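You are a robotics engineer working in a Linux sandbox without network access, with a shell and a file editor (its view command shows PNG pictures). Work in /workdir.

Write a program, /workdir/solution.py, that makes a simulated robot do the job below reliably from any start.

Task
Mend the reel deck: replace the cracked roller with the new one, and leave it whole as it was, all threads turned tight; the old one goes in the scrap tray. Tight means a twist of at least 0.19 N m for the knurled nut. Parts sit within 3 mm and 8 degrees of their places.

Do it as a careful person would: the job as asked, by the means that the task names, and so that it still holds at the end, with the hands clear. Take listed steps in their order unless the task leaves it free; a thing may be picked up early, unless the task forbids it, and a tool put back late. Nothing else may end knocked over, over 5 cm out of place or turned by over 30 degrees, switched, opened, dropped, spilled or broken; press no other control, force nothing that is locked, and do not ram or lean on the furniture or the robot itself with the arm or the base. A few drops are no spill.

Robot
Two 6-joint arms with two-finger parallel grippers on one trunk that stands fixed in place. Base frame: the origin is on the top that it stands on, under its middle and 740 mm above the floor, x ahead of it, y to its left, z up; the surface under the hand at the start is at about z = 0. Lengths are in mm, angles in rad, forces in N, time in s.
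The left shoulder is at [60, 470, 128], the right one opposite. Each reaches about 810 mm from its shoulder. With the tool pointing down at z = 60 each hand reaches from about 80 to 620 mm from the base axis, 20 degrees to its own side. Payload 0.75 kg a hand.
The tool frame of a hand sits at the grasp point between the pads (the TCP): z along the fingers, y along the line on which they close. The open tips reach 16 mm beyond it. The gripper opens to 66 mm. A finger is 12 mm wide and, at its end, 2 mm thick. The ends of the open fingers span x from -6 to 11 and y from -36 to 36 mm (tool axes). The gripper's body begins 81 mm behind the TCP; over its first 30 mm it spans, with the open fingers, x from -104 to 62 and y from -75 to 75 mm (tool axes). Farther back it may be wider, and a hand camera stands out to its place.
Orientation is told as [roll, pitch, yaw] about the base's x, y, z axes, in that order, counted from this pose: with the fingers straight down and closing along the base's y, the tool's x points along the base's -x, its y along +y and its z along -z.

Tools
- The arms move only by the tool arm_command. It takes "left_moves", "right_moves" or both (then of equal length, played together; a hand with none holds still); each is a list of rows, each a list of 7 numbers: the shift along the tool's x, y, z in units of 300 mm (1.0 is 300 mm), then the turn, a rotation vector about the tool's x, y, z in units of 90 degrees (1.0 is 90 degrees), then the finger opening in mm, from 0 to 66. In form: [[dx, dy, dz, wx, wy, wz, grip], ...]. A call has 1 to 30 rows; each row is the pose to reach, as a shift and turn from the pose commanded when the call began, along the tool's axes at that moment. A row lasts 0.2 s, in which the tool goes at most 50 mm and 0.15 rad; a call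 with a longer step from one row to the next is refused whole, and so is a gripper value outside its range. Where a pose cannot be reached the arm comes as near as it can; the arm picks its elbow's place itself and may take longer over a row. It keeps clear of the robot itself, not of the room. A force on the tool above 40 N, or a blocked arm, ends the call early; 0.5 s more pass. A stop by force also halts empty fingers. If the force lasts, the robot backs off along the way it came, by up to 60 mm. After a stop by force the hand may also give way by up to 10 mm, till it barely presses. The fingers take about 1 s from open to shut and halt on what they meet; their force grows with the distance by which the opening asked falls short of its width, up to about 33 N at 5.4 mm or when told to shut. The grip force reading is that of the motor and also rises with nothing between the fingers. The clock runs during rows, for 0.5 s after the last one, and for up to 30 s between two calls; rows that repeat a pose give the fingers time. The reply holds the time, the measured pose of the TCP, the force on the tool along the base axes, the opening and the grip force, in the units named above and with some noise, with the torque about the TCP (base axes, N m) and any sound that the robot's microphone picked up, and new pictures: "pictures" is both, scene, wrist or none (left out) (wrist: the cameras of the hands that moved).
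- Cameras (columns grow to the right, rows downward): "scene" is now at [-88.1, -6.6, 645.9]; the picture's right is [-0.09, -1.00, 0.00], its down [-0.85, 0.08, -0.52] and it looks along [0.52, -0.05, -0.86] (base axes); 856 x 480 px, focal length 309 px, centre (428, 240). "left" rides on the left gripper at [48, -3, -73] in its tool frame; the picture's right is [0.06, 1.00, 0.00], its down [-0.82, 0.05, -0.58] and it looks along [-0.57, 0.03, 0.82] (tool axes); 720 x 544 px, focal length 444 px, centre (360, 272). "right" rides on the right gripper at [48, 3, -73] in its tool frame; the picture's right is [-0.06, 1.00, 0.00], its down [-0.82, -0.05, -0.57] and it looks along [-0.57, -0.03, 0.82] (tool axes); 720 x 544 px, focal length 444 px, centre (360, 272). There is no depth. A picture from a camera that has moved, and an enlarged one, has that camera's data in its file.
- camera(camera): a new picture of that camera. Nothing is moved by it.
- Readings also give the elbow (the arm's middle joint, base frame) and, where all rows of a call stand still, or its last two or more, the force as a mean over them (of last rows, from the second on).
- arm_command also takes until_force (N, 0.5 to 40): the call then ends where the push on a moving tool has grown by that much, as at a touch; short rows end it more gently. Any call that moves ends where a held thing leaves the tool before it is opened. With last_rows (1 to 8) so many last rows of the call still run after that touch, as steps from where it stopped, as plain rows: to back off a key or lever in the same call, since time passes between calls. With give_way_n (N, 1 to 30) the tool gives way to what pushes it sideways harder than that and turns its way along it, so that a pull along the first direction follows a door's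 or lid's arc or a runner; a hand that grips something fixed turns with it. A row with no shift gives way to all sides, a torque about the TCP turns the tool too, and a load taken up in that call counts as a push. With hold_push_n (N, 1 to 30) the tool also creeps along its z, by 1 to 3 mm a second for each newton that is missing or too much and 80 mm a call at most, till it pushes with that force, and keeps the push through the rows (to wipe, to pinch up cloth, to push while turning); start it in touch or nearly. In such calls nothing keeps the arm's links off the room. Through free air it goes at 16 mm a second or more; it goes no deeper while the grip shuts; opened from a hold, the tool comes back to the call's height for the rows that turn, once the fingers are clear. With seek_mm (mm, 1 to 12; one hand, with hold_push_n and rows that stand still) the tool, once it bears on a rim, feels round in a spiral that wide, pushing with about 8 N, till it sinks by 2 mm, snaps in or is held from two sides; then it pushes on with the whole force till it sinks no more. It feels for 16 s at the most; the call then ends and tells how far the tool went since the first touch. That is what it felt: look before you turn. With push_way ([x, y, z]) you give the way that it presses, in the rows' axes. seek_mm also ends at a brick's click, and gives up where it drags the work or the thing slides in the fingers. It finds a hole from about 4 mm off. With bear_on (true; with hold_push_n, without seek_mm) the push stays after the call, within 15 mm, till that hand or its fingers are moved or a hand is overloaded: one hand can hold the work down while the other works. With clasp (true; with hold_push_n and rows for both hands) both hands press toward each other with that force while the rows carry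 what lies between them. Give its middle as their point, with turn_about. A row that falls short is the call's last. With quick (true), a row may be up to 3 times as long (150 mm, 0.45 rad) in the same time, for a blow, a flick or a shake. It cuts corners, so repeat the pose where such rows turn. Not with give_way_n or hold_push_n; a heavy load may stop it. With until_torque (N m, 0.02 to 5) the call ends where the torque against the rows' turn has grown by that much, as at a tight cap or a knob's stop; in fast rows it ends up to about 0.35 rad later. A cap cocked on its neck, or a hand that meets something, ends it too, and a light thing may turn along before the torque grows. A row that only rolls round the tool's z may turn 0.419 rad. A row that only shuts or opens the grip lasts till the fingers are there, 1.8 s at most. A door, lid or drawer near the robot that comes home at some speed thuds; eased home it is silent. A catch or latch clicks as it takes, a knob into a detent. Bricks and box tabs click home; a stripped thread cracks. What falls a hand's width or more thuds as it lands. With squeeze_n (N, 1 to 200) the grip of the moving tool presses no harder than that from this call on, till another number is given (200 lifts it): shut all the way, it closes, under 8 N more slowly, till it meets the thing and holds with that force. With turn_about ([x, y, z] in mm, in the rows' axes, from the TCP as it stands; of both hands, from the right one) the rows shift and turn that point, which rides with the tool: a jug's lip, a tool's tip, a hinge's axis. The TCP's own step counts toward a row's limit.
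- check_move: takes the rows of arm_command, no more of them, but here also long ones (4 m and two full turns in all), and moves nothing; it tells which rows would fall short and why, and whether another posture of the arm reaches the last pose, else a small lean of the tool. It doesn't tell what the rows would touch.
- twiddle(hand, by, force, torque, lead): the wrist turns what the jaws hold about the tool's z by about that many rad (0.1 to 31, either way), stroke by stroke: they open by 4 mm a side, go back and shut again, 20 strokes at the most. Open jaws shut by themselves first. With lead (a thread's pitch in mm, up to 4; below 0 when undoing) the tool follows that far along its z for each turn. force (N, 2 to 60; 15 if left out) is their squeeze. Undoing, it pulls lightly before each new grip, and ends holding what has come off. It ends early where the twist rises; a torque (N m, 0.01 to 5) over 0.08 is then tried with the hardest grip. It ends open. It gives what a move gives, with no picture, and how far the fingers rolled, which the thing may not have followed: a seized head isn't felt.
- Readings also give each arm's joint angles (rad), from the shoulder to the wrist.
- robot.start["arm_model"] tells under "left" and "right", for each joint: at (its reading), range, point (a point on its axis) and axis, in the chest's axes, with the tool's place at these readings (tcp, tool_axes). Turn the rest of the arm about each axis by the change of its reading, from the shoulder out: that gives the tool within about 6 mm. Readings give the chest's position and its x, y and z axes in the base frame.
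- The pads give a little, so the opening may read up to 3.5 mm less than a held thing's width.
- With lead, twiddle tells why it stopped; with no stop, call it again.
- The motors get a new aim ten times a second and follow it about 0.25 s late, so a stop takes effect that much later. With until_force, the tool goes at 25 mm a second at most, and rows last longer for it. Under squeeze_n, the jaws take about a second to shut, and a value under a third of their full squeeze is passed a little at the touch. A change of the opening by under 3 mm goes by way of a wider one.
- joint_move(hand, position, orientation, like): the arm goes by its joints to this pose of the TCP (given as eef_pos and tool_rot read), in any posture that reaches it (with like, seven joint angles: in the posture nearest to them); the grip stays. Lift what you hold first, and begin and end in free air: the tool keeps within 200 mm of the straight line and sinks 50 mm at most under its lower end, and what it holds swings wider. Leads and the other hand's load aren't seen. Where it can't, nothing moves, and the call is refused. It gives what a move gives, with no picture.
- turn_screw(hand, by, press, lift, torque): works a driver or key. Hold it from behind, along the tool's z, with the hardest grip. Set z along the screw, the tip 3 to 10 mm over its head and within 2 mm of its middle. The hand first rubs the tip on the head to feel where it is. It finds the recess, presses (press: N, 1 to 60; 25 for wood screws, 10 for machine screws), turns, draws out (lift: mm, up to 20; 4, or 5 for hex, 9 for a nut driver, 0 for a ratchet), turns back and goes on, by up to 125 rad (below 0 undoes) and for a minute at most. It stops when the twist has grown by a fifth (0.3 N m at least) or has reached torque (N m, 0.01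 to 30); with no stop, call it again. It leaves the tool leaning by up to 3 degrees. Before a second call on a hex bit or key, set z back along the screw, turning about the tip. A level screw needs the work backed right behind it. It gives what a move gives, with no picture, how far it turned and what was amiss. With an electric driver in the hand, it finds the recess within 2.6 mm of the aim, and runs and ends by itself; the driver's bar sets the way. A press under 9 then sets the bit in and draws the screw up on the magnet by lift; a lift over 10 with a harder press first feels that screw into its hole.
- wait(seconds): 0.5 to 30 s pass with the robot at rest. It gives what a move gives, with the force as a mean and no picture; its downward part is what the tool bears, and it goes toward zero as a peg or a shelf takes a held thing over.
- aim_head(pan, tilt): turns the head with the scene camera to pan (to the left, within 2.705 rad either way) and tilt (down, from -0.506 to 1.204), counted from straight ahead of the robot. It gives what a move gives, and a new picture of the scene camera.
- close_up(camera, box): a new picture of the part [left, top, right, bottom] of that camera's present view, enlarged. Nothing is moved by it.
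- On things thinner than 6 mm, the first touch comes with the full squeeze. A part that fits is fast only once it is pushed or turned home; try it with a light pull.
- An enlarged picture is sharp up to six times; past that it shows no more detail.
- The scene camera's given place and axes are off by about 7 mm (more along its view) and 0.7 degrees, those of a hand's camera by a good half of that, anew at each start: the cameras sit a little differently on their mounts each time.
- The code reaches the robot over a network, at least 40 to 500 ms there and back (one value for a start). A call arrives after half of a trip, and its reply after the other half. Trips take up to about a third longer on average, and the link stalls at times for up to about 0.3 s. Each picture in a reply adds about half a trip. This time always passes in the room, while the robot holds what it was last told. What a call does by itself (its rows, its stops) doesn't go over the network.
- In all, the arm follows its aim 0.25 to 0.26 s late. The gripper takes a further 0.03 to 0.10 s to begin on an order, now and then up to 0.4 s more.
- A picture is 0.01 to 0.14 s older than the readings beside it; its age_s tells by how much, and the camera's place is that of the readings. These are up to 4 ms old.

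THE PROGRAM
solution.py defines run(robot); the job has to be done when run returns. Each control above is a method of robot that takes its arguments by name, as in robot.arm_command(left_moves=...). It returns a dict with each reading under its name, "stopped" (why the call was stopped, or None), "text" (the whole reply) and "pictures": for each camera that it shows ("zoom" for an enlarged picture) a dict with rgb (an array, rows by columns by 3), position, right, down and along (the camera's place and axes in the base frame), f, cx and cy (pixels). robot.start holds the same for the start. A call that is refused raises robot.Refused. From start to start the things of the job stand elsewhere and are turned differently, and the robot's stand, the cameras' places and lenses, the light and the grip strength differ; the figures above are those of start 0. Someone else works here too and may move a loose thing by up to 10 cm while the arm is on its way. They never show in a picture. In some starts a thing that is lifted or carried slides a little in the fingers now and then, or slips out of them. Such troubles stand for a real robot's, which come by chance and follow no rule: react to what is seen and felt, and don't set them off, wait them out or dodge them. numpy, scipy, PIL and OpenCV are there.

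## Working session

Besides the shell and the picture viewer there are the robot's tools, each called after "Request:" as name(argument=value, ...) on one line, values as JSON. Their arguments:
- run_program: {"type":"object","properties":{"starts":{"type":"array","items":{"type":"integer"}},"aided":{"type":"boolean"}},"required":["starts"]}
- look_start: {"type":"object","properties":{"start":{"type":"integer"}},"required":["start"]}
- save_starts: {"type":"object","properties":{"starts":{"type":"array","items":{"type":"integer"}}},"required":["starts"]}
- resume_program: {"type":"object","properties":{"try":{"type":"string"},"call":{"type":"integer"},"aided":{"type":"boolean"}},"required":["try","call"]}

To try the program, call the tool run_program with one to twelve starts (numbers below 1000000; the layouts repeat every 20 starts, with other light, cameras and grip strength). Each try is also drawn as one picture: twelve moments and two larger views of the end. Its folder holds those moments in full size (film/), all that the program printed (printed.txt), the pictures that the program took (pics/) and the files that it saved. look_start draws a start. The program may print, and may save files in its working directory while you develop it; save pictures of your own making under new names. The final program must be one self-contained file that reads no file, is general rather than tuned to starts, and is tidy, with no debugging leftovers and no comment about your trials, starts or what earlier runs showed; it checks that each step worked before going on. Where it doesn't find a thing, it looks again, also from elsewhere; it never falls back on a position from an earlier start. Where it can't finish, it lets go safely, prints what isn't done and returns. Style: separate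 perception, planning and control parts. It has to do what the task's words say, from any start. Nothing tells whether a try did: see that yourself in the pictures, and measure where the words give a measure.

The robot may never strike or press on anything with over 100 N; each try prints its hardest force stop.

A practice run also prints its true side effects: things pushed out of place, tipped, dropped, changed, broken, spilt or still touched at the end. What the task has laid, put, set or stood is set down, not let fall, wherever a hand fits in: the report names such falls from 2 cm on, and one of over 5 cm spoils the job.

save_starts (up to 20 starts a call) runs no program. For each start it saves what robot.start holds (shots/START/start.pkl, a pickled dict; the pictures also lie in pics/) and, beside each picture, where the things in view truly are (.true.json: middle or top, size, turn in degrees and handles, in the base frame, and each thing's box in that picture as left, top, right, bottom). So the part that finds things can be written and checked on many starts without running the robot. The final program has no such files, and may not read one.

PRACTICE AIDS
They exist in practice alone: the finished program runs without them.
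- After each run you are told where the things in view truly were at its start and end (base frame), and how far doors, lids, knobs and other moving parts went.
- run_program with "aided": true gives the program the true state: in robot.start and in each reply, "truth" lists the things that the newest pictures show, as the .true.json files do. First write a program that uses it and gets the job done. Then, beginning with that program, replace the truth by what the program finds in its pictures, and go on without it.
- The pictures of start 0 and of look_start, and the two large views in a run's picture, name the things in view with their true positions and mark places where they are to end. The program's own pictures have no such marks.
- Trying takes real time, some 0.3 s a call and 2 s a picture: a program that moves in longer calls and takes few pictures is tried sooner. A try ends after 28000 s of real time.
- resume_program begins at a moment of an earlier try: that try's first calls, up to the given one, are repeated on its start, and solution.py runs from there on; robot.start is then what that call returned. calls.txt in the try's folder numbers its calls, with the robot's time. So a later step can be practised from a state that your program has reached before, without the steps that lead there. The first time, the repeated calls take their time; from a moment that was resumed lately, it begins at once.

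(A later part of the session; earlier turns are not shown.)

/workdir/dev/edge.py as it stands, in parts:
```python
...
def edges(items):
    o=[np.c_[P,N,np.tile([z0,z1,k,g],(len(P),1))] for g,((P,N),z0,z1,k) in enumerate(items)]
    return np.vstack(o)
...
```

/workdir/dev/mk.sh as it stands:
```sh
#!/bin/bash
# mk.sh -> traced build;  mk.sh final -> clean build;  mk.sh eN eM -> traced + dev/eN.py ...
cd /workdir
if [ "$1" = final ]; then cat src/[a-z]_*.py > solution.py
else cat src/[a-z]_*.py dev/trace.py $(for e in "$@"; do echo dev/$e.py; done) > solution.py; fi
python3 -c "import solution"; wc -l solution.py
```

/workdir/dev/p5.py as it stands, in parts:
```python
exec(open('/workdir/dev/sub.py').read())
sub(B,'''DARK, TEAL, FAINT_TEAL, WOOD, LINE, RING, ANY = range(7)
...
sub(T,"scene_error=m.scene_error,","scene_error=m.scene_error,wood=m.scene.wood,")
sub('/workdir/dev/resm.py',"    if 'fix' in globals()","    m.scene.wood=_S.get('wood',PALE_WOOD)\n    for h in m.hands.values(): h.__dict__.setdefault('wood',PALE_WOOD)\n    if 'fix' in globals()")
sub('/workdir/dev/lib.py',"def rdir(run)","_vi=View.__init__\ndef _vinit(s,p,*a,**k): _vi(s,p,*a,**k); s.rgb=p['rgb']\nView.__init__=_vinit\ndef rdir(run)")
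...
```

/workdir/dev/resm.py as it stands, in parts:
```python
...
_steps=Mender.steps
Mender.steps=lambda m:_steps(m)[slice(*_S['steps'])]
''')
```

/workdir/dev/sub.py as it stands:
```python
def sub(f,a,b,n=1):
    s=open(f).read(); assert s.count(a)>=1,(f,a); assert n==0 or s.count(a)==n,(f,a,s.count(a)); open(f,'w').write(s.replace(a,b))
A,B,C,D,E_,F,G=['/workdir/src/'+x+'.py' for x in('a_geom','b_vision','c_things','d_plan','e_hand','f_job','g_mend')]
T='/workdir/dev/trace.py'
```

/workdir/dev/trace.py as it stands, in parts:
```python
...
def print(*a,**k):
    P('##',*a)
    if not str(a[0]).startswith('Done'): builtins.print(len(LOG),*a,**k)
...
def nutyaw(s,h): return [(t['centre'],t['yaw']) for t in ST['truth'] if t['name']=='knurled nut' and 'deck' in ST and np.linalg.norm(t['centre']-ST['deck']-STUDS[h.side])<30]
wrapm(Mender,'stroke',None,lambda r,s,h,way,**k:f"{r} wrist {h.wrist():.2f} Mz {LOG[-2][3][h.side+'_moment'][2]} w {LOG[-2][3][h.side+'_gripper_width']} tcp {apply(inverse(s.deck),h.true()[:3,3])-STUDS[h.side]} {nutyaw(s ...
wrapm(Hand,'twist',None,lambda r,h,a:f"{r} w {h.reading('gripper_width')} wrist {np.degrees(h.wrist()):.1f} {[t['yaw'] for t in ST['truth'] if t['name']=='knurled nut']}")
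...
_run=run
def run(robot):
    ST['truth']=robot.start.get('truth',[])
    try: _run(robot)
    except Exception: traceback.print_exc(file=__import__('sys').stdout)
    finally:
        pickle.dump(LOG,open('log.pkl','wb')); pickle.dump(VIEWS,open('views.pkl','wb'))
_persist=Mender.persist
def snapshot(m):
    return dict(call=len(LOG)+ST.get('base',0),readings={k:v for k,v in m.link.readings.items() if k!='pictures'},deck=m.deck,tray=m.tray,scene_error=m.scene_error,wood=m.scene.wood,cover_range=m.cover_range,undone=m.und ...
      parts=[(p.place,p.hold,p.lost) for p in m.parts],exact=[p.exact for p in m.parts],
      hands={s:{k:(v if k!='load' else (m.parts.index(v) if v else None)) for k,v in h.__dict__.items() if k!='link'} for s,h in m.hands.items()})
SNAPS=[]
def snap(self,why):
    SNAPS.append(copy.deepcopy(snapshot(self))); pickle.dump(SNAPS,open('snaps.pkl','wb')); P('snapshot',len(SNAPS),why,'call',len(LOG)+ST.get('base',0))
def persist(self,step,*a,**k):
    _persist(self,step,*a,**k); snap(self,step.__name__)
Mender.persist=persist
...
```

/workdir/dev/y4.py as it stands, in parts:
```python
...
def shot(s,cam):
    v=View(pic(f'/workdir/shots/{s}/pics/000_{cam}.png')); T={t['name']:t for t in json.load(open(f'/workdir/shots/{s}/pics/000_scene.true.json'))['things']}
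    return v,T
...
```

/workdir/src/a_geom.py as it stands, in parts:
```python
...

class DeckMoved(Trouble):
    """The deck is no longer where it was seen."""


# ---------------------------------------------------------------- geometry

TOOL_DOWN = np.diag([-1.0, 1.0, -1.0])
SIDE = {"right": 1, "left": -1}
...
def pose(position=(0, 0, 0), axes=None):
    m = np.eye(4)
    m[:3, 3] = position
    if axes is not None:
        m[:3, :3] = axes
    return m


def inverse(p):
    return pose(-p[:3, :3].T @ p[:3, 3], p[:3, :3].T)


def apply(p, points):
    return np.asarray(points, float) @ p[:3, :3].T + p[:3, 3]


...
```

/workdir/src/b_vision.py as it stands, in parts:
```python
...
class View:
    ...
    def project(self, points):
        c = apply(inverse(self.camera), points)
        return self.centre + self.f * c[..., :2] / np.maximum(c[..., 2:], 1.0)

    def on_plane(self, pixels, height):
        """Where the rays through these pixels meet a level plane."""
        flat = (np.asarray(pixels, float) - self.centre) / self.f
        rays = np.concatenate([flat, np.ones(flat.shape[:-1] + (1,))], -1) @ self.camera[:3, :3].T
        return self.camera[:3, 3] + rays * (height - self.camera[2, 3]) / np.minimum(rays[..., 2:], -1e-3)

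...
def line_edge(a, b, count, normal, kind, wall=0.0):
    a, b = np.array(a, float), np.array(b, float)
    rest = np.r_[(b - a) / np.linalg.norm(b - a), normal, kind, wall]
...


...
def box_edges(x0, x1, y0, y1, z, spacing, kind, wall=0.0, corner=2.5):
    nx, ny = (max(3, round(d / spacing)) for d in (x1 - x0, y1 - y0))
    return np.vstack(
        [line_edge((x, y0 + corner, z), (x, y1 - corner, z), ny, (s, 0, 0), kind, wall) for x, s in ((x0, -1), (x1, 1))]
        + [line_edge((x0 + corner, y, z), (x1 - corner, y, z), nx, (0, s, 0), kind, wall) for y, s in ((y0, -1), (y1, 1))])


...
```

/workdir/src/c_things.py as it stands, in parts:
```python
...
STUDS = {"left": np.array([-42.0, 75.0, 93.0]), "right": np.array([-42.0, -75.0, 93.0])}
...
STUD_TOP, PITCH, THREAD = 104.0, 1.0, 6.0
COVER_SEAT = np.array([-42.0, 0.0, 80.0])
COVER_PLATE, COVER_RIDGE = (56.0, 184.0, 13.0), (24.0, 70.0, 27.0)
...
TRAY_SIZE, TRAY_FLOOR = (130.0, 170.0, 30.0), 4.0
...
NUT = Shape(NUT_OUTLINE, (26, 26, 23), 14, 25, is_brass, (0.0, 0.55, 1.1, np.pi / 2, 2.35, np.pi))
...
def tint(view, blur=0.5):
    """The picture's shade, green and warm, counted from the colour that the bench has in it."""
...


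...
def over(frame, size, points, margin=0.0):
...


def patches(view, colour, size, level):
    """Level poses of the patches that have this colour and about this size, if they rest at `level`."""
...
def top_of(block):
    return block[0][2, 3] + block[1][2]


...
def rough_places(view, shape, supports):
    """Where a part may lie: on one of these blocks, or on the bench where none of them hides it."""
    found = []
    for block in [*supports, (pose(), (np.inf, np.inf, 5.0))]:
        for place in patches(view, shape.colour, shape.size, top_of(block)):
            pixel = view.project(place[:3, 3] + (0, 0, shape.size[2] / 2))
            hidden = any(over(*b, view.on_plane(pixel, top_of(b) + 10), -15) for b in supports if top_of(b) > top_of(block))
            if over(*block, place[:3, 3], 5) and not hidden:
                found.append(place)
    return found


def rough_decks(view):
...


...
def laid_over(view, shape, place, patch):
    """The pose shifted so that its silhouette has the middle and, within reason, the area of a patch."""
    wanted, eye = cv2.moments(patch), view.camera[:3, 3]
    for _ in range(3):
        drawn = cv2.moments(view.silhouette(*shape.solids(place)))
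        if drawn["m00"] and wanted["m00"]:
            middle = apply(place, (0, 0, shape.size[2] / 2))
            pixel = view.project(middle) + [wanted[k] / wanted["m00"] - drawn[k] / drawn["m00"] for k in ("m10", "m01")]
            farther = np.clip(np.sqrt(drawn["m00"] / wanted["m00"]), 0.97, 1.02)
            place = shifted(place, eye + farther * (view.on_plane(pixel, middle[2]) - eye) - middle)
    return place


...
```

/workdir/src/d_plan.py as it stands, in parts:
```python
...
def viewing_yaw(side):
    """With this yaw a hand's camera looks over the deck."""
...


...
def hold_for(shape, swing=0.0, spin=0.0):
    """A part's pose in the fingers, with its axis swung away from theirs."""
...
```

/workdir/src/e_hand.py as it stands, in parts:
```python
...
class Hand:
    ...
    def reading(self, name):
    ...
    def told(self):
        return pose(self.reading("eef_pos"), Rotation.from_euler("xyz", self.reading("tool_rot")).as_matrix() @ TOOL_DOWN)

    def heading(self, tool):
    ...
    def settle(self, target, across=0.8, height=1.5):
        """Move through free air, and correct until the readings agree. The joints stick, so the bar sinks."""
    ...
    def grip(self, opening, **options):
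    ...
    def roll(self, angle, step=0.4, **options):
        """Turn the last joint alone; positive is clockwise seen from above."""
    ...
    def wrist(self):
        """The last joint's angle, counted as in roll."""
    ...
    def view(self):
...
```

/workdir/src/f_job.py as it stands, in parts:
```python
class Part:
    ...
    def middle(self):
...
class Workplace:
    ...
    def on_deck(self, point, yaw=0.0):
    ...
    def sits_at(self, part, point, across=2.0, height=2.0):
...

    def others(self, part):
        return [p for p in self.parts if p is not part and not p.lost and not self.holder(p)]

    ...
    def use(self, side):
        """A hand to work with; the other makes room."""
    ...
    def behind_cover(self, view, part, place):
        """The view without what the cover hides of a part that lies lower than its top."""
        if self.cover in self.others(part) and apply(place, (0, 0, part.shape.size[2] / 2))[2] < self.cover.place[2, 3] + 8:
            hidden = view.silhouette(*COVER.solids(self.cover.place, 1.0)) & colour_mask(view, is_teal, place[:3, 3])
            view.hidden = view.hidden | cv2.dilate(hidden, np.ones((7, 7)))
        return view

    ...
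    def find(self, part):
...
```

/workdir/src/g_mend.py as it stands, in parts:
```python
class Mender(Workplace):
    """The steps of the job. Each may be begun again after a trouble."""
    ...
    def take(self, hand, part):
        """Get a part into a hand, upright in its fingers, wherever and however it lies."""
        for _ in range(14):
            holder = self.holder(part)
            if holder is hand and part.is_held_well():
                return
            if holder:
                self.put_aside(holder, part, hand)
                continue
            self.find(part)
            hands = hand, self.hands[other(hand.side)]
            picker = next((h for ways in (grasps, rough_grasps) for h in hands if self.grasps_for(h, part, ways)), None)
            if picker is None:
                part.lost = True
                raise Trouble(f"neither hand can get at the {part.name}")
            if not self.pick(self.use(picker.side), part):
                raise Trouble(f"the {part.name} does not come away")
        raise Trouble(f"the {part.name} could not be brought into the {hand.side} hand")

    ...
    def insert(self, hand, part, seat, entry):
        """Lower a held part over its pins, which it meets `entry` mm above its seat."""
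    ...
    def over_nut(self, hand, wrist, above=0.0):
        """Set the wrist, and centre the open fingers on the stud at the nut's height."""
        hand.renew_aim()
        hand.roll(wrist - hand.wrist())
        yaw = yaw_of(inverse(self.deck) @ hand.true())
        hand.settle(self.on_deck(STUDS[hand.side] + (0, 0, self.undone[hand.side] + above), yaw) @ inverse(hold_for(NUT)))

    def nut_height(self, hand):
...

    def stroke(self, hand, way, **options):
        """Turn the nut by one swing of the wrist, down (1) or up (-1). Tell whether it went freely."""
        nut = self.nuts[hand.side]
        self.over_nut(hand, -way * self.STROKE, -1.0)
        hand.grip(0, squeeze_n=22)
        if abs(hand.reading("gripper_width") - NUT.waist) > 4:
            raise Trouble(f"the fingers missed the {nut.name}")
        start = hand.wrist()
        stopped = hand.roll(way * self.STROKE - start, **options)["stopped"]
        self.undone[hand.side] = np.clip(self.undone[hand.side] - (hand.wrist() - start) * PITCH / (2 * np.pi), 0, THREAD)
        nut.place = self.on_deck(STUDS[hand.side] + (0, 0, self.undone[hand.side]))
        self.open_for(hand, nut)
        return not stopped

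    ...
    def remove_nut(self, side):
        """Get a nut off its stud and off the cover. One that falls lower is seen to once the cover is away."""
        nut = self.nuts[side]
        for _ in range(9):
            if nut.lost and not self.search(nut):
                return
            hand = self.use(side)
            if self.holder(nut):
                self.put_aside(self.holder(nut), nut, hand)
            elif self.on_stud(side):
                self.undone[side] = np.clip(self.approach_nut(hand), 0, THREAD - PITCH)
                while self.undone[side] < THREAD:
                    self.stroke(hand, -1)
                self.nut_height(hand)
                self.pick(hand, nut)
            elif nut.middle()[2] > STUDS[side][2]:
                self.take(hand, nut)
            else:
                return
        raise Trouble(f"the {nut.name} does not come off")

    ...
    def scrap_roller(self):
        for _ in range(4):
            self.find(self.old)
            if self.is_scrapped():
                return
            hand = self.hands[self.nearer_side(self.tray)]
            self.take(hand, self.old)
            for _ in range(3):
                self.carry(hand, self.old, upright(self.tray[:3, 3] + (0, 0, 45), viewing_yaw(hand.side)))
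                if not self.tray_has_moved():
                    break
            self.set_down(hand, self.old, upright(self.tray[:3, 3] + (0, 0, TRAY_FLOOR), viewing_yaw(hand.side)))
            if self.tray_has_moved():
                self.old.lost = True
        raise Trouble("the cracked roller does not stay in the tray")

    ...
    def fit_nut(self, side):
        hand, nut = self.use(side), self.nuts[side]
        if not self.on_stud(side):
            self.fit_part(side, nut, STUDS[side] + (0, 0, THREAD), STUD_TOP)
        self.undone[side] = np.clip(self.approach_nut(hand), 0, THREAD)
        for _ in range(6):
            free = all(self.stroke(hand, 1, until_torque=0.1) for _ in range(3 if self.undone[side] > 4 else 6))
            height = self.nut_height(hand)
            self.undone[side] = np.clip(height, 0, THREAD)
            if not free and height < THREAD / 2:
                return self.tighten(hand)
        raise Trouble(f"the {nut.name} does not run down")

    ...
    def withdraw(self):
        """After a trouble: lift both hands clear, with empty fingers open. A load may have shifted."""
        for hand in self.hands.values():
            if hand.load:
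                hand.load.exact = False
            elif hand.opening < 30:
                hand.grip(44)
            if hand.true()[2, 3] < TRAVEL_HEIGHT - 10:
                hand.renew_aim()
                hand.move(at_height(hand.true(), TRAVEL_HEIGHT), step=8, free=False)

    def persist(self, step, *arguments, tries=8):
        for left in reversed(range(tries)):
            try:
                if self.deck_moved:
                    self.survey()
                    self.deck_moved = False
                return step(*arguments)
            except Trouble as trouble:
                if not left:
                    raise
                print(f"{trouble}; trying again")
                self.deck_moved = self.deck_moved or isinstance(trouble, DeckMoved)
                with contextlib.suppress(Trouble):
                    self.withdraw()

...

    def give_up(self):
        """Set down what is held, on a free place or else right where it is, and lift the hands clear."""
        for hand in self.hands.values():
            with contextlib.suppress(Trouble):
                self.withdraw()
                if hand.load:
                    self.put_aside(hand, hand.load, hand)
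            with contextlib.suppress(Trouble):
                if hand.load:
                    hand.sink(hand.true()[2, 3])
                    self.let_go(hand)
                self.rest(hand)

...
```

```bash
cd /workdir && cp -r src backup/src_029pre && cat > /tmp/ed.py <<'EOF'
exec(open('/workdir/dev/sub.py').read())
sub(A,'''class DeckMoved(Trouble):
    """The deck is no longer where it was seen."""
''','''class DeckMoved(Trouble):
    """The deck is no longer where it was seen."""


class UnderCover(Trouble):
    """A part cannot be had until the cover is off again."""
''')
sub(F,'''    def others(self, part):''','''    def is_under_cover(self, part):
        return (part is not self.cover and self.sits_at(self.cover, COVER_SEAT) and part.middle()[2] < COVER_SEAT[2] + 5
                and over(self.cover.place, COVER_PLATE, part.middle(), part.shape.size[0] / 2))

    def others(self, part):''')
sub(G,'''            self.find(part)
            hands = hand,''','''            self.find(part)
            if self.is_under_cover(part):
                raise UnderCover(f"the {part.name} lies under the cover")
            hands = hand,''')
sub(G,'''    def stroke(self, hand, way, **options):
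        """Turn the nut by one swing of the wrist, down (1) or up (-1). Tell whether it went freely."""
        nut = self.nuts[hand.side]
        self.over_nut(hand, -way * self.STROKE, -1.0)
        hand.grip(0, squeeze_n=22)
''','''    def stroke(self, hand, swing, squeeze=22, **options):
        """Turn the nut by a swing of the wrist from -swing to swing; above 0 is down. Tell whether it went freely."""
        nut = self.nuts[hand.side]
        self.over_nut(hand, -swing, -1.0)
        hand.grip(0, squeeze_n=squeeze)
''')
sub(G,'''hand.roll(way * self.STROKE - start, **options)''','''hand.roll(swing - start, **options)''')
sub(G,'''                while self.undone[side] < THREAD:
                    self.stroke(hand, -1)
''','''                if self.undone[side] < PITCH:
                    self.stroke(hand, -0.5, squeeze=200)
                while self.undone[side] < THREAD:
                    self.stroke(hand, -self.STROKE)
''')
sub(G,'''self.stroke(hand, 1, until_torque=0.1)''','''self.stroke(hand, self.STROKE, until_torque=0.1)''')
sub(G,'''        for _ in range(3):
            hand = self.hands[side]
            self.take(hand, part)
            yaw = viewing_yaw(side) if part.shape.is_round else 0.0
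            self.insert(self.use(side), part, self.on_deck(seat, yaw), entry - seat[2])
            if self.sits_at(part, seat, height=3.0):
                return
        raise''','''        for _ in range(4):
            if self.sits_at(part, seat, height=3.0):
                return
            self.take(self.hands[side], part)
            yaw = viewing_yaw(side) if part.shape.is_round else 0.0
            self.insert(self.use(side), part, self.on_deck(seat, yaw), entry - seat[2])
        raise''')
sub(G,'''            elif hand.opening < 30:
                hand.grip(44)
''','''            elif hand.opening < 30:
                hand.grip(np.clip(hand.reading("gripper_width") + 14, 44, 66))
''')
sub(G,'''    def persist(self, step, *arguments, tries=8):''','''    def persist(self, step, *arguments, tries=6):''')
sub(G,'''                if not left:
                    raise
''','''                if not left or isinstance(trouble, UnderCover):
                    raise
''')
sub(G,'''    def give_up(self):''','''    def empty_hands(self):''')
s=open(G).read()
s=s[:s.index('def run(robot):')]+'''def run(robot):
    """Do the steps. Where one of them fails for good, empty the hands and begin again with the first nut."""
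    mender = Mender(robot)
    steps, done = mender.steps(), 0
    for _ in range(3):
        try:
            for done in range(min(done, 1), len(steps)):
                name, *step = steps[done]
                mender.persist(*step)
                print(f"Done: {name}.")
            return
        except Trouble as trouble:
            print(f"Could not {name}: {trouble}.")
            mender.empty_hands()
    print(f"Stopped. Not done: {', '.join(name for name, *_ in steps[done:])}.")
'''
open(G,'w').write(s)
sub(T,"lambda r,s,h,way,**k:","lambda r,s,h,*a,**k:")
sub('/workdir/dev/resm.py',"Mender.steps=lambda m:_steps(m)[slice(*_S['steps'])]",'''def _skip(k,step):
    seen=[]
    def g(*a):
        seen.append(1)
        if k and (k>=_S['steps'][0] or len(seen)>1): step(*a)
    g.__name__=step.__name__
    return g
Mender.steps=lambda m:[(n,_skip(k,s),*a) for k,(n,s,*a) in enumerate(_steps(m))][:_S['steps'][1]]''')
EOF
python3 /tmp/ed.py && dev/mk.sh && awk 'length>120 {print FILENAME": "FNR": "length}' src/*.py; cat dev/y4.py dev/lib.py
```

```text
1832 solution.py
src/b_vision.py: 135: 123
src/c_things.py: 160: 124
src/e_hand.py: 39: 122
src/f_job.py: 217: 124
src/g_mend.py: 163: 122
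src/g_mend.py: 182: 122
src/g_mend.py: 282: 122
exec(open('/workdir/dev/lib.py').read())
R={}
def shot(s,cam):
    v=View(pic(f'/workdir/shots/{s}/pics/000_{cam}.png')); T={t['name']:t for t in json.load(open(f'/workdir/shots/{s}/pics/000_scene.true.json'))['things']}
    return v,T
if __name__=='__main__':
  for s in range(100):
    for cam in ('scene','left','right'):
        v,T=shot(s,cam); d=np.array([*T['portable reel deck']['centre'][:2],0])
        ch=np.dstack([v.shade,v.green,v.warm])
        pl=grid((110,4),(118,4),(0,1))+d+(0,0,PLATE); pl=pl[v.shows(pl)]
        c=v.sample(ch,pl); c=c[c[:,0]>np.median(c[:,0])-0.1] if len(c) else c
        plate=np.median(c,0) if len(c)>20 else np.full(3,np.nan)
        w=grid((300,6),(480,6),(0,1))+(260,0,0); ok=v.shows(w)&(w[:,0]<480)&(w[:,0]>60)
        for name,size,m in (('portable reel deck',(330,290),0),('scrap tray',(210,170),0),('spares board',(340,340),0)):
            if name in T: ok&=~over(upright(T[name]['centre'],np.radians(T[name]['yaw'])),size,w)
        ok&=~over(pose(d+(80,0,0)),(300,330),w)
        c2=v.sample(ch,w[ok]); c2=c2[c2[:,0]>4.2]
        wood=np.median(c2,0) if len(c2)>30 else np.full(3,np.nan)
        ref=(ch[...,:].transpose(2,0,1)-tint(v))[:,5:-5,5:-5].mean((1,2))
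        R[s,cam]=(plate,wood,ref,len(c),len(c2))
  pickle.dump(R,open('y4.pkl','wb'))
  for cam in ('scene','left','right'):
    P,W,Rf=[np.array([R[s,cam][k] for s in range(100)]) for k in range(3)]
    for n,x in (('plate',P),('wood',W),('wood-plate',W-P),('ref-wood',Rf-W)):
        print(cam,n,np.isfinite(x[:,0]).sum(),*[np.nanpercentile(x[:,k],[0,5,50,95,100]) for k in range(3)])
    print(' bad ref',[s for s in range(100) if abs((Rf-W)[s,2])>0.1 or abs((Rf-W)[s,1])>0.04])
import sys,glob,json,os,pickle
from PIL import Image, ImageDraw
for f in sorted(glob.glob('/workdir/src/[a-z]_*.py')): exec(compile(open(f).read(),f,'exec'))
np.set_printoptions(linewidth=200,suppress=True,precision=2)
_vi=View.__init__
def _vinit(s,p,*a,**k): _vi(s,p,*a,**k); s.rgb=p['rgb']
View.__init__=_vinit
def rdir(run): return glob.glob(f'/workdir/runs/{run:03d}_*')[0]
def load(run): return pickle.load(open(rdir(run)+'/log.pkl','rb'))
def pic(f):
    j=json.load(open(f[:-4]+'.json')); p={k:(np.array(v) if isinstance(v,list) else v) for k,v in j.items()}
    p['rgb']=np.array(Image.open(f).convert('RGB')); return p
def sheet(files,out='/workdir/view/a.png',cols=3,scale=0.6,labels=None):
    ims=[Image.open(f).convert('RGB') if isinstance(f,str) else Image.fromarray(f) for f in files]
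    w=int(max(i.width for i in ims)*scale); h=int(max(i.height for i in ims)*scale)
    W=Image.new('RGB',(w*cols,h*((len(ims)+cols-1)//cols))); d=ImageDraw.Draw(W)
    for k,im in enumerate(ims):
        W.paste(im.resize((int(im.width*scale),int(im.height*scale)),Image.LANCZOS),((k%cols)*w,(k//cols)*h))
        lab=labels[k] if labels else (os.path.basename(files[k]) if isinstance(files[k],str) else '')
        d.text(((k%cols)*w+3,(k//cols)*h+3),str(lab),fill=(255,255,0))
    W.save(out)
def crop(view,centre,half,zoom,pts=(),gamma=0.7):
    u,v=np.round(view.project(np.array(centre,float))).astype(int)
    im=cv2.copyMakeBorder(view.rgb,half,half,half,half,cv2.BORDER_CONSTANT)
    u=int(np.clip(u,0,view.rgb.shape[1])); v=int(np.clip(v,0,view.rgb.shape[0]))
    im=cv2.resize(im[v:v+2*half,u:u+2*half],None,fx=zoom,fy=zoom,interpolation=cv2.INTER_CUBIC)
    im=(255*(im/255.)**gamma).astype(np.uint8)
    cols=[(0,255,0),(255,0,255),(0,255,255),(255,255,0),(255,0,0),(80,80,255)]
    for k,P in enumerate(pts):
        for q in view.project(np.array(P,float).reshape(-1,3)):
            q=(q-(u-half,v-half)+0.5)*zoom-0.5
            cv2.circle(im,(int(round(q[0])),int(round(q[1]))),1,cols[k%6],-1)
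    return im
def circ(c,r,n=24):
    a=np.arange(n)*2*np.pi/n; return np.array(c)+r*np.c_[np.cos(a),np.sin(a),0*a]
def rd(run,start): return f'/workdir/runs/{run:03d}_start{start}'
def views(run,start):
    d=rd(run,start); V=pickle.load(open(d+'/views.pkl','rb')); fs=sorted(glob.glob(d+'/pics/*.png'),key=lambda f:int(os.path.basename(f).split('_')[0]))
    fs=[f for f in fs if not os.path.basename(f).startswith('000_')]
    for v in V: v['file']=fs[v['pic']-1]
    W={}
    for v in V:
        cam=v['file'].split('_')[-1][:-4]
        if 'wood' not in v:
            if cam not in W and v['fn']=='fit_deck' and v['found']>0.6*v['shown']: W[cam]=wood_colour(mkview(v),v['place'])
            v['wood']=W.get(cam,PALE_WOOD)
    return V
def mkview(v):
    p=pic(v['file']); w=View(p,v['camera'],v.get('wood',PALE_WOOD)); w.hidden=np.unpackbits(v['hidden'])[:w.light.size].reshape(w.light.shape); return w
def overlay(w,items,gamma=0.7,zoom=1):
    im=(255*(w.rgb/255.)**gamma).astype(np.uint8)
    im=cv2.resize(im,None,fx=zoom,fy=zoom,interpolation=cv2.INTER_CUBIC)
    for w,outline,place in items:
        pts,px,n,ok,shown=find_edges(w,outline,place,3); uv=w.project(pts)
        for q,r,o,s,nn in zip(uv,px,ok,shown,n):
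            if s: cv2.circle(im,tuple(np.round((q+.5)*zoom-.5).astype(int)),2,(0,255,0) if o and abs((q-r)@nn)<1.2 else (255,0,255),-1)
    return im

def show(V,half=80,zoom=3,cols=4):
    ims=[];labs=[]
    for v in V:
        w=mkview(v); sh=globals()[v['args'][0]]
        o=overlay(w,[(w,sh.outline,v['place'])],zoom=zoom,gamma=.6); h=int(half*zoom)
        u,vv=np.round(w.project(apply(v['place'],(0,0,12)))*zoom).astype(int); o=cv2.copyMakeBorder(o,h,h,h,h,cv2.BORDER_CONSTANT)
        u=np.clip(u,0,o.shape[1]-2*h); vv=np.clip(vv,0,o.shape[0]-2*h)
        ims.append(o[vv:vv+2*h,u:u+2*h]); labs.append(f"{os.path.basename(v['file'])} p{v['pic']} {v['fn']} {v['found']}/{v['shown']}")
    sheet(ims,cols=cols,scale=1,labels=labs)
```

```bash
cd /workdir && cat > /tmp/ed.py <<'EOF'
exec(open('/workdir/dev/sub.py').read())
sub(B,'''    return np.vstack(
        [line_edge((x, y0 + corner, z), (x, y1 - corner, z), ny, (s, 0, 0), kind, wall) for x, s in ((x0, -1), (x1, 1))]
        + [line_edge((x0 + corner, y, z), (x1 - corner, y, z), nx, (0, s, 0), kind, wall) for y, s in ((y0, -1), (y1, 1))])
''','''    edges = []
    for x, y, s in ((x0, y0, -1), (x1, y1, 1)):
        edges.append(line_edge((x, y0 + corner, z), (x, y1 - corner, z), ny, (s, 0, 0), kind, wall))
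        edges.append(line_edge((x0 + corner, y, z), (x1 - corner, y, z), nx, (0, s, 0), kind, wall))
    return np.vstack(edges)
''')
sub(C,'''        for place in patches(view, shape.colour, shape.size, top_of(block)):
            pixel = view.project(place[:3, 3] + (0, 0, shape.size[2] / 2))
            hidden = any(over(*b, view.on_plane(pixel, top_of(b) + 10), -15) for b in supports if top_of(b) > top_of(block))
''','''        higher = [b for b in supports if top_of(b) > top_of(block)]
        for place in patches(view, shape.colour, shape.size, top_of(block)):
            pixel = view.project(place[:3, 3] + (0, 0, shape.size[2] / 2))
            hidden = any(over(*b, view.on_plane(pixel, top_of(b) + 10), -15) for b in higher)
''')
sub(E_,'''        return pose(self.reading("eef_pos"), Rotation.from_euler("xyz", self.reading("tool_rot")).as_matrix() @ TOOL_DOWN)
''','''        axes = Rotation.from_euler("xyz", self.reading("tool_rot")).as_matrix() @ TOOL_DOWN
        return pose(self.reading("eef_pos"), axes)
''')
sub(F,'''        if self.cover in self.others(part) and apply(place, (0, 0, part.shape.size[2] / 2))[2] < self.cover.place[2, 3] + 8:
''','''        middle = apply(place, (0, 0, part.shape.size[2] / 2))
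        if self.cover in self.others(part) and middle[2] < self.cover.place[2, 3] + 8:
''')
sub(G,'''        hand.settle(self.on_deck(STUDS[hand.side] + (0, 0, self.undone[hand.side] + above), yaw) @ inverse(hold_for(NUT)))
''','''        place = self.on_deck(STUDS[hand.side] + (0, 0, self.undone[hand.side] + above), yaw)
        hand.settle(place @ inverse(hold_for(NUT)))
''')
sub(G,'''        self.undone[hand.side] = np.clip(self.undone[hand.side] - (hand.wrist() - start) * PITCH / (2 * np.pi), 0, THREAD)
''','''        turns = (hand.wrist() - start) / (2 * np.pi)
        self.undone[hand.side] = np.clip(self.undone[hand.side] - turns * PITCH, 0, THREAD)
''')
sub(G,'''            free = all(self.stroke(hand, self.STROKE, until_torque=0.1) for _ in range(3 if self.undone[side] > 4 else 6))
''','''            strokes = 3 if self.undone[side] > 4 else 6
            free = all(self.stroke(hand, self.STROKE, until_torque=0.1) for _ in range(strokes))
''')
EOF
python3 /tmp/ed.py && dev/mk.sh && cat > dev/y6.py <<'EOF'
__name__='x'
exec(open('/workdir/dev/y4.py').read())
bad=[]
for s in range(100):
    v,T=shot(s,'scene')
    d=rough_decks(v); t=patches(v,is_red,TRAY_SIZE,0.0)
    g=tint(v); teal=np.percentile(g[1][g[1]>0.25],50) if (g[1]>0.25).any() else 0
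    red=np.percentile(g[1][g[1]<-0.3],50) if (g[1]<-0.3).any() else 0
    bad.append((s,len(d),len(t),teal,red))
b=np.array(bad); print(b[b[:,1]!=1][:,0], b[b[:,2]!=1][:,0], np.percentile(b[:,3],[0,5,50,100]), np.percentile(b[:,4],[0,50,95,100]))
EOF
python3 dev/y6.py
```

```text
1840 solution.py
[] [] [0.26 0.27 0.51 0.67] [-0.98 -0.75 -0.41 -0.37]
```

```bash
cd /workdir && cp -r src backup/src_029
```

```text
(no output)
```

Request:
run_program(starts=[1000,1001,1002,1003,1004,1005,1006,1007,1008,1009,1010,1011])

```text
start 1000: the program ran to its end; ended at 869 s after 602 calls; force stops 0; side effects: none; picture: runs/033_start1000/film.png
truly, at the start (base frame, mm): new roller middle [395.0, -323.0, 20.0], turned -61.0 degrees; head cover middle [328.0, -30.0, 94.0], turned -90.0 degrees; knurled nut middle [328.0, 45.0, 104.0], turned -90.0 degrees; knurled nut middle [328.0, -105.0, 104.0], turned -90.0 degrees; scrap tray inside top [321.0, 264.0, 4.0], turned -70.0 degrees; portable reel deck middle [370.0, -30.0, 52.0], turned -90.0 degrees; scrap tray middle [321.0, 264.0, 15.0], turned -70.0 degrees; spares board middle [370.0, -383.0, 6.0], turned -96.0 degrees; reel deck leaflet middle [655.0, -11.0, 133.0], turned -91.0 degrees
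truly, at the end (base frame, mm): head cover middle [329.0, -29.0, 93.0], turned -90.0 degrees; knurled nut middle [328.0, 45.0, 104.0], turned 138.0 degrees; knurled nut middle [328.0, -105.0, 104.0], turned 154.0 degrees; cracked roller middle [327.0, 271.0, 13.0], turned -68.0 degrees; scrap tray inside top [321.0, 263.0, 4.0], turned -70.0 degrees; spares board middle [370.0, -383.0, 6.0], turned -96.0 degrees; scrap tray middle [321.0, 263.0, 15.0], turned -70.0 degrees; film viewer plug middle [197.0, -685.0, 215.0], turned 90.0 degrees; portable reel deck middle [370.0, -30.0, 52.0], turned -90.0 degrees; film viewer cord middle [214.0, -752.0, 134.0]; film viewer take-up reel middle [312.0, -779.0, 260.0], turned to 0.0 degrees (shut 0.0, open 360.0)
truly, parts that move: film viewer take-up reel turns from 0 (shut) to 360 (open) degrees: 0 at the start, 0 to 0 on the way, 0 at the end

start 1001: the program ran to its end; ended at 1279 s after 705 calls; force stops 0; side effects: none; picture: runs/033_start1001/film.png
truly, at the start (base frame, mm): new roller middle [362.0, -173.0, 20.0], turned -120.0 degrees; head cover middle [328.0, 20.0, 94.0], turned -90.0 degrees; knurled nut middle [328.0, 95.0, 104.0], turned -90.0 degrees; knurled nut middle [328.0, -55.0, 104.0], turned -90.0 degrees; scrap tray inside top [405.0, 362.0, 4.0], turned -100.0 degrees; portable reel deck middle [370.0, 20.0, 52.0], turned -90.0 degrees; spares board middle [359.0, -292.0, 6.0], turned -82.0 degrees; scrap tray middle [405.0, 362.0, 15.0], turned -100.0 degrees; reel deck leaflet middle [645.0, 98.0, 133.0], turned -88.0 degrees
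truly, at the end (base frame, mm): head cover middle [329.0, 20.0, 93.0], turned -90.0 degrees; knurled nut middle [328.0, 95.0, 104.0], turned 156.0 degrees; knurled nut middle [328.0, -55.0, 104.0], turned -22.0 degrees; cracked roller middle [407.0, 365.0, 13.0], turned -78.0 degrees; scrap tray inside top [405.0, 362.0, 4.0], turned -100.0 degrees; spares board middle [359.0, -292.0, 6.0], turned -82.0 degrees; scrap tray middle [405.0, 362.0, 15.0], turned -100.0 degrees; film viewer plug middle [197.0, -635.0, 215.0], turned 90.0 degrees; film viewer cord middle [214.0, -702.0, 134.0]; film viewer take-up reel middle [312.0, -729.0, 260.0], turned to 0.0 degrees (shut 0.0, open 360.0); portable reel deck middle [370.0, 20.0, 52.0], turned -90.0 degrees
truly, parts that move: film viewer take-up reel turns from 0 (shut) to 360 (open) degrees: 0 at the start, 0 to 0 on the way, 0 at the end

start 1002: the program ran to its end; ended at 949 s after 686 calls; force stops 0; side effects: none; picture: runs/033_start1002/film.png
truly, at the start (base frame, mm): new roller middle [327.0, -354.0, 20.0], turned 65.0 degrees; head cover middle [328.0, -30.0, 94.0], turned -90.0 degrees; knurled nut middle [328.0, 45.0, 104.0], turned -90.0 degrees; knurled nut middle [328.0, -105.0, 104.0], turned -90.0 degrees; scrap tray inside top [461.0, 312.0, 4.0], turned -80.0 degrees; portable reel deck middle [370.0, -30.0, 52.0], turned -90.0 degrees; spares board middle [360.0, -335.0, 6.0], turned -95.0 degrees; scrap tray middle [461.0, 312.0, 15.0], turned -80.0 degrees; reel deck leaflet middle [677.0, -19.0, 133.0], turned -88.0 degrees
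truly, at the end (base frame, mm): head cover middle [328.0, -30.0, 93.0], turned -90.0 degrees; knurled nut middle [328.0, 45.0, 104.0], turned 158.0 degrees; knurled nut middle [328.0, -105.0, 104.0], turned 152.0 degrees; cracked roller middle [469.0, 320.0, 13.0], turned -57.0 degrees; scrap tray inside top [461.0, 312.0, 4.0], turned -80.0 degrees; spares board middle [360.0, -335.0, 6.0], turned -95.0 degrees; scrap tray middle [461.0, 312.0, 15.0], turned -80.0 degrees; portable reel deck middle [370.0, -30.0, 52.0], turned -90.0 degrees; film viewer cord middle [214.0, -752.0, 134.0]

start 1003: the program ran to its end; ended at 910 s after 620 calls; force stops 0; side effects: none; picture: runs/033_start1003/film.png
truly, at the start (base frame, mm): new roller middle [231.0, -276.0, 20.0], turned -26.0 degrees; head cover middle [328.0, 20.0, 94.0], turned -90.0 degrees; knurled nut middle [328.0, 95.0, 104.0], turned -90.0 degrees; knurled nut middle [328.0, -55.0, 104.0], turned -90.0 degrees; scrap tray inside top [437.0, 302.0, 4.0], turned -76.0 degrees; portable reel deck middle [370.0, 20.0, 52.0], turned -90.0 degrees; spares board middle [328.0, -284.0, 6.0], turned -86.0 degrees; scrap tray middle [437.0, 302.0, 15.0], turned -76.0 degrees; reel deck leaflet middle [662.0, -12.0, 133.0], turned -95.0 degrees
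truly, at the end (base frame, mm): head cover middle [329.0, 19.0, 93.0], turned -90.0 degrees; knurled nut middle [328.0, 95.0, 104.0], turned -29.0 degrees; knurled nut middle [328.0, -55.0, 104.0], turned 158.0 degrees; cracked roller middle [450.0, 309.0, 13.0], turned -79.0 degrees; scrap tray inside top [437.0, 302.0, 4.0], turned -76.0 degrees; spares board middle [328.0, -284.0, 6.0], turned -86.0 degrees; scrap tray middle [437.0, 302.0, 15.0], turned -76.0 degrees; film viewer plug middle [197.0, -635.0, 215.0], turned 90.0 degrees; film viewer cord middle [214.0, -702.0, 134.0]; film viewer take-up reel middle [312.0, -729.0, 260.0], turned to 0.0 degrees (shut 0.0, open 360.0); portable reel deck middle [370.0, 20.0, 52.0], turned -90.0 degrees
truly, parts that move: film viewer take-up reel turns from 0 (shut) to 360 (open) degrees: 0 at the start, 0 to 0 on the way, 0 at the end

start 1004: the program ran to its end; ended at 972 s after 624 calls; force stops 0; side effects: none; picture: runs/033_start1004/film.png
truly, at the start (base frame, mm): new roller middle [381.0, -307.0, 20.0], turned -8.0 degrees; head cover middle [328.0, 20.0, 94.0], turned -90.0 degrees; knurled nut middle [328.0, 95.0, 104.0], turned -90.0 degrees; knurled nut middle [328.0, -55.0, 104.0], turned -90.0 degrees; scrap tray inside top [326.0, 343.0, 4.0], turned -120.0 degrees; portable reel deck middle [370.0, 20.0, 52.0], turned -90.0 degrees; scrap tray middle [326.0, 343.0, 15.0], turned -120.0 degrees; spares board middle [376.0, -325.0, 6.0], turned -90.0 degrees; reel deck leaflet middle [656.0, -53.0, 133.0], turned -88.0 degrees
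truly, at the end (base frame, mm): head cover middle [329.0, 19.0, 93.0], turned -90.0 degrees; knurled nut middle [328.0, 95.0, 104.0], turned -32.0 degrees; knurled nut middle [328.0, -55.0, 104.0], turned 157.0 degrees; cracked roller middle [329.0, 345.0, 13.0], turned -81.0 degrees; scrap tray inside top [328.0, 342.0, 4.0], turned -120.0 degrees; scrap tray middle [328.0, 342.0, 15.0], turned -120.0 degrees; spares board middle [376.0, -325.0, 6.0], turned -90.0 degrees; film viewer plug middle [197.0, -635.0, 215.0], turned 90.0 degrees; film viewer cord middle [214.0, -702.0, 134.0]; film viewer take-up reel middle [312.0, -729.0, 260.0], turned to 0.0 degrees (shut 0.0, open 360.0); portable reel deck middle [370.0, 20.0, 52.0], turned -90.0 degrees
truly, parts that move: film viewer take-up reel turns from 0 (shut) to 360 (open) degrees: 0 at the start, 0 to 0 on the way, 0 at the end

start 1005: the program ran to its end; ended at 987 s after 590 calls; force stops 0; side effects: none; picture: runs/033_start1005/film.png
truly, at the start (base frame, mm): new roller middle [227.0, -334.0, 20.0], turned -54.0 degrees; head cover middle [278.0, 20.0, 94.0], turned -90.0 degrees; knurled nut middle [278.0, 95.0, 104.0], turned -90.0 degrees; knurled nut middle [278.0, -55.0, 104.0], turned -90.0 degrees; scrap tray inside top [349.0, 305.0, 4.0], turned -85.0 degrees; portable reel deck middle [320.0, 20.0, 52.0], turned -90.0 degrees; scrap tray middle [349.0, 305.0, 15.0], turned -85.0 degrees; reel deck leaflet middle [600.0, 144.0, 133.0], turned -86.0 degrees; spares board middle [296.0, -310.0, 6.0], turned -95.0 degrees
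truly, at the end (base frame, mm): head cover middle [279.0, 20.0, 93.0], turned -90.0 degrees; knurled nut middle [278.0, 95.0, 104.0], turned 153.0 degrees; knurled nut middle [278.0, -55.0, 104.0], turned 151.0 degrees; cracked roller middle [354.0, 311.0, 13.0], turned -80.0 degrees; scrap tray inside top [349.0, 305.0, 4.0], turned -85.0 degrees; spares board middle [296.0, -310.0, 6.0], turned -95.0 degrees; scrap tray middle [349.0, 305.0, 15.0], turned -85.0 degrees; film viewer plug middle [147.0, -635.0, 215.0], turned 90.0 degrees; film viewer cord middle [164.0, -702.0, 134.0]; portable reel deck middle [320.0, 20.0, 52.0], turned -90.0 degrees; reel deck leaflet middle [600.0, 144.0, 133.0], turned -86.0 degrees

start 1006: the program ran to its end; ended at 1119 s after 610 calls; force stops 0; side effects: none; picture: runs/033_start1006/film.png
truly, at the start (base frame, mm): new roller middle [214.0, -251.0, 20.0], turned -140.0 degrees; head cover middle [278.0, 20.0, 94.0], turned -90.0 degrees; knurled nut middle [278.0, 95.0, 104.0], turned -90.0 degrees; knurled nut middle [278.0, -55.0, 104.0], turned -90.0 degrees; scrap tray inside top [415.0, 337.0, 4.0], turned -84.0 degrees; portable reel deck middle [320.0, 20.0, 52.0], turned -90.0 degrees; reel deck leaflet middle [595.0, -11.0, 133.0], turned -89.0 degrees; scrap tray middle [415.0, 337.0, 15.0], turned -84.0 degrees; spares board middle [316.0, -291.0, 6.0], turned -86.0 degrees
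truly, at the end (base frame, mm): head cover middle [278.0, 21.0, 93.0], turned -90.0 degrees; knurled nut middle [278.0, 95.0, 104.0], turned -35.0 degrees; knurled nut middle [278.0, -55.0, 104.0], turned -147.0 degrees; cracked roller middle [419.0, 341.0, 13.0], turned -79.0 degrees; scrap tray inside top [417.0, 336.0, 4.0], turned -84.0 degrees; spares board middle [316.0, -291.0, 6.0], turned -86.0 degrees; scrap tray middle [417.0, 336.0, 15.0], turned -84.0 degrees; film viewer plug middle [147.0, -635.0, 215.0], turned 90.0 degrees; portable reel deck middle [320.0, 20.0, 52.0], turned -90.0 degrees; film viewer cord middle [164.0, -702.0, 134.0]

start 1007: the program ran to its end; ended at 1147 s after 667 calls; force stops 0; side effects: none; picture: runs/033_start1007/film.png
truly, at the start (base frame, mm): new roller middle [282.0, -271.0, 20.0], turned 141.0 degrees; head cover middle [328.0, -30.0, 94.0], turned -90.0 degrees; knurled nut middle [328.0, 45.0, 104.0], turned -90.0 degrees; knurled nut middle [328.0, -105.0, 104.0], turned -90.0 degrees; scrap tray inside top [332.0, 245.0, 4.0], turned -76.0 degrees; portable reel deck middle [370.0, -30.0, 52.0], turned -90.0 degrees; scrap tray middle [332.0, 245.0, 15.0], turned -76.0 degrees; spares board middle [369.0, -362.0, 6.0], turned -87.0 degrees; reel deck leaflet middle [672.0, 60.0, 133.0], turned -93.0 degrees
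truly, at the end (base frame, mm): head cover middle [329.0, -30.0, 93.0], turned -90.0 degrees; knurled nut middle [328.0, 45.0, 104.0], turned -55.0 degrees; knurled nut middle [328.0, -105.0, 104.0], turned 154.0 degrees; cracked roller middle [334.0, 250.0, 13.0], turned -57.0 degrees; scrap tray inside top [332.0, 244.0, 4.0], turned -76.0 degrees; spares board middle [369.0, -362.0, 6.0], turned -87.0 degrees; scrap tray middle [332.0, 244.0, 15.0], turned -76.0 degrees; film viewer plug middle [197.0, -685.0, 215.0], turned 90.0 degrees; portable reel deck middle [370.0, -30.0, 52.0], turned -90.0 degrees; film viewer cord middle [214.0, -752.0, 134.0]

start 1008: the program ran to its end; ended at 988 s after 604 calls; force stops 0; side effects: none; picture: runs/033_start1008/film.png
truly, at the start (base frame, mm): new roller middle [297.0, -315.0, 20.0], turned -28.0 degrees; head cover middle [278.0, -80.0, 94.0], turned -90.0 degrees; knurled nut middle [278.0, -5.0, 104.0], turned -90.0 degrees; knurled nut middle [278.0, -155.0, 104.0], turned -90.0 degrees; scrap tray inside top [359.0, 234.0, 4.0], turned -95.0 degrees; portable reel deck middle [320.0, -80.0, 52.0], turned -90.0 degrees; scrap tray middle [359.0, 234.0, 15.0], turned -95.0 degrees; spares board middle [296.0, -394.0, 6.0], turned -97.0 degrees; reel deck leaflet middle [620.0, -66.0, 133.0], turned -85.0 degrees
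truly, at the end (base frame, mm): head cover middle [279.0, -79.0, 93.0], turned -90.0 degrees; knurled nut middle [278.0, -5.0, 104.0], turned 97.0 degrees; knurled nut middle [278.0, -155.0, 104.0], turned 159.0 degrees; cracked roller middle [362.0, 239.0, 13.0], turned -146.0 degrees; scrap tray inside top [359.0, 234.0, 4.0], turned -95.0 degrees; spares board middle [296.0, -394.0, 6.0], turned -97.0 degrees; scrap tray middle [359.0, 234.0, 15.0], turned -95.0 degrees; portable reel deck middle [320.0, -80.0, 52.0], turned -90.0 degrees

start 1009: the program ran to its end; ended at 981 s after 685 calls; force stops 0; side effects: none; picture: runs/033_start1009/film.png
truly, at the start (base frame, mm): new roller middle [336.0, -370.0, 20.0], turned 135.0 degrees; head cover middle [328.0, -30.0, 94.0], turned -90.0 degrees; knurled nut middle [328.0, 45.0, 104.0], turned -90.0 degrees; knurled nut middle [328.0, -105.0, 104.0], turned -90.0 degrees; scrap tray inside top [357.0, 312.0, 4.0], turned -58.0 degrees; portable reel deck middle [370.0, -30.0, 52.0], turned -90.0 degrees; spares board middle [340.0, -363.0, 6.0], turned -78.0 degrees; reel deck leaflet middle [619.0, 92.0, 133.0], turned -87.0 degrees; scrap tray middle [357.0, 312.0, 15.0], turned -58.0 degrees
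truly, at the end (base frame, mm): head cover middle [329.0, -30.0, 93.0], turned -90.0 degrees; knurled nut middle [328.0, 45.0, 104.0], turned 112.0 degrees; knurled nut middle [328.0, -105.0, 104.0], turned -136.0 degrees; cracked roller middle [364.0, 317.0, 13.0], turned -56.0 degrees; scrap tray inside top [358.0, 311.0, 4.0], turned -58.0 degrees; spares board middle [340.0, -363.0, 6.0], turned -78.0 degrees; scrap tray middle [358.0, 311.0, 15.0], turned -58.0 degrees; film viewer plug middle [197.0, -685.0, 215.0], turned 90.0 degrees; portable reel deck middle [370.0, -30.0, 52.0], turned -90.0 degrees; film viewer cord middle [214.0, -752.0, 134.0]; film viewer take-up reel middle [312.0, -779.0, 260.0], turned to 0.0 degrees (shut 0.0, open 360.0); reel deck leaflet middle [619.0, 92.0, 133.0], turned -87.0 degrees
truly, parts that move: film viewer take-up reel turns from 0 (shut) to 360 (open) degrees: 0 at the start, 0 to 0 on the way, 0 at the end

start 1010: the program ran to its end; ended at 1101 s after 788 calls; force stops 0; side effects: none; picture: runs/033_start1010/film.png
truly, at the start (base frame, mm): new roller middle [277.0, -259.0, 20.0], turned 142.0 degrees; head cover middle [278.0, 20.0, 94.0], turned -90.0 degrees; knurled nut middle [278.0, 95.0, 104.0], turned -90.0 degrees; knurled nut middle [278.0, -55.0, 104.0], turned -90.0 degrees; scrap tray inside top [428.0, 337.0, 4.0], turned -97.0 degrees; portable reel deck middle [320.0, 20.0, 52.0], turned -90.0 degrees; spares board middle [330.0, -288.0, 6.0], turned -91.0 degrees; reel deck leaflet middle [609.0, -5.0, 133.0], turned -87.0 degrees; scrap tray middle [428.0, 337.0, 15.0], turned -97.0 degrees
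truly, at the end (base frame, mm): head cover middle [278.0, 19.0, 93.0], turned -90.0 degrees; knurled nut middle [278.0, 95.0, 104.0], turned -57.0 degrees; knurled nut middle [278.0, -55.0, 104.0], turned 149.0 degrees; cracked roller middle [429.0, 346.0, 13.0], turned -81.0 degrees; scrap tray inside top [428.0, 337.0, 4.0], turned -97.0 degrees; spares board middle [330.0, -288.0, 6.0], turned -91.0 degrees; scrap tray middle [428.0, 337.0, 15.0], turned -97.0 degrees; film viewer plug middle [147.0, -635.0, 215.0], turned 90.0 degrees; film viewer cord middle [164.0, -702.0, 134.0]; portable reel deck middle [320.0, 20.0, 52.0], turned -90.0 degrees
104 the left nut slipped out of the fingers; trying again

start 1011: the program ran to its end; ended at 886 s after 643 calls; force stops 0; side effects: none; picture: runs/033_start1011/film.png
truly, at the start (base frame, mm): new roller middle [330.0, -298.0, 20.0], turned -54.0 degrees; head cover middle [278.0, -80.0, 94.0], turned -90.0 degrees; knurled nut middle [278.0, -5.0, 104.0], turned -90.0 degrees; knurled nut middle [278.0, -155.0, 104.0], turned -90.0 degrees; scrap tray inside top [321.0, 226.0, 4.0], turned -91.0 degrees; portable reel deck middle [320.0, -80.0, 52.0], turned -90.0 degrees; scrap tray middle [321.0, 226.0, 15.0], turned -91.0 degrees; spares board middle [305.0, -389.0, 6.0], turned -90.0 degrees; reel deck leaflet middle [611.0, -84.0, 133.0], turned -92.0 degrees
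truly, at the end (base frame, mm): head cover middle [279.0, -80.0, 93.0], turned -90.0 degrees; knurled nut middle [278.0, -5.0, 104.0], turned 148.0 degrees; knurled nut middle [278.0, -155.0, 104.0], turned 83.0 degrees; cracked roller middle [325.0, 227.0, 13.0], turned -24.0 degrees; scrap tray inside top [322.0, 225.0, 4.0], turned -91.0 degrees; spares board middle [305.0, -389.0, 6.0], turned -90.0 degrees; scrap tray middle [322.0, 225.0, 15.0], turned -91.0 degrees; portable reel deck middle [320.0, -80.0, 52.0], turned -90.0 degrees; reel deck leaflet middle [611.0, -84.0, 133.0], turned -92.0 degrees; red tape gun middle [109.0, 724.0, 29.0], turned 10.0 degrees
```

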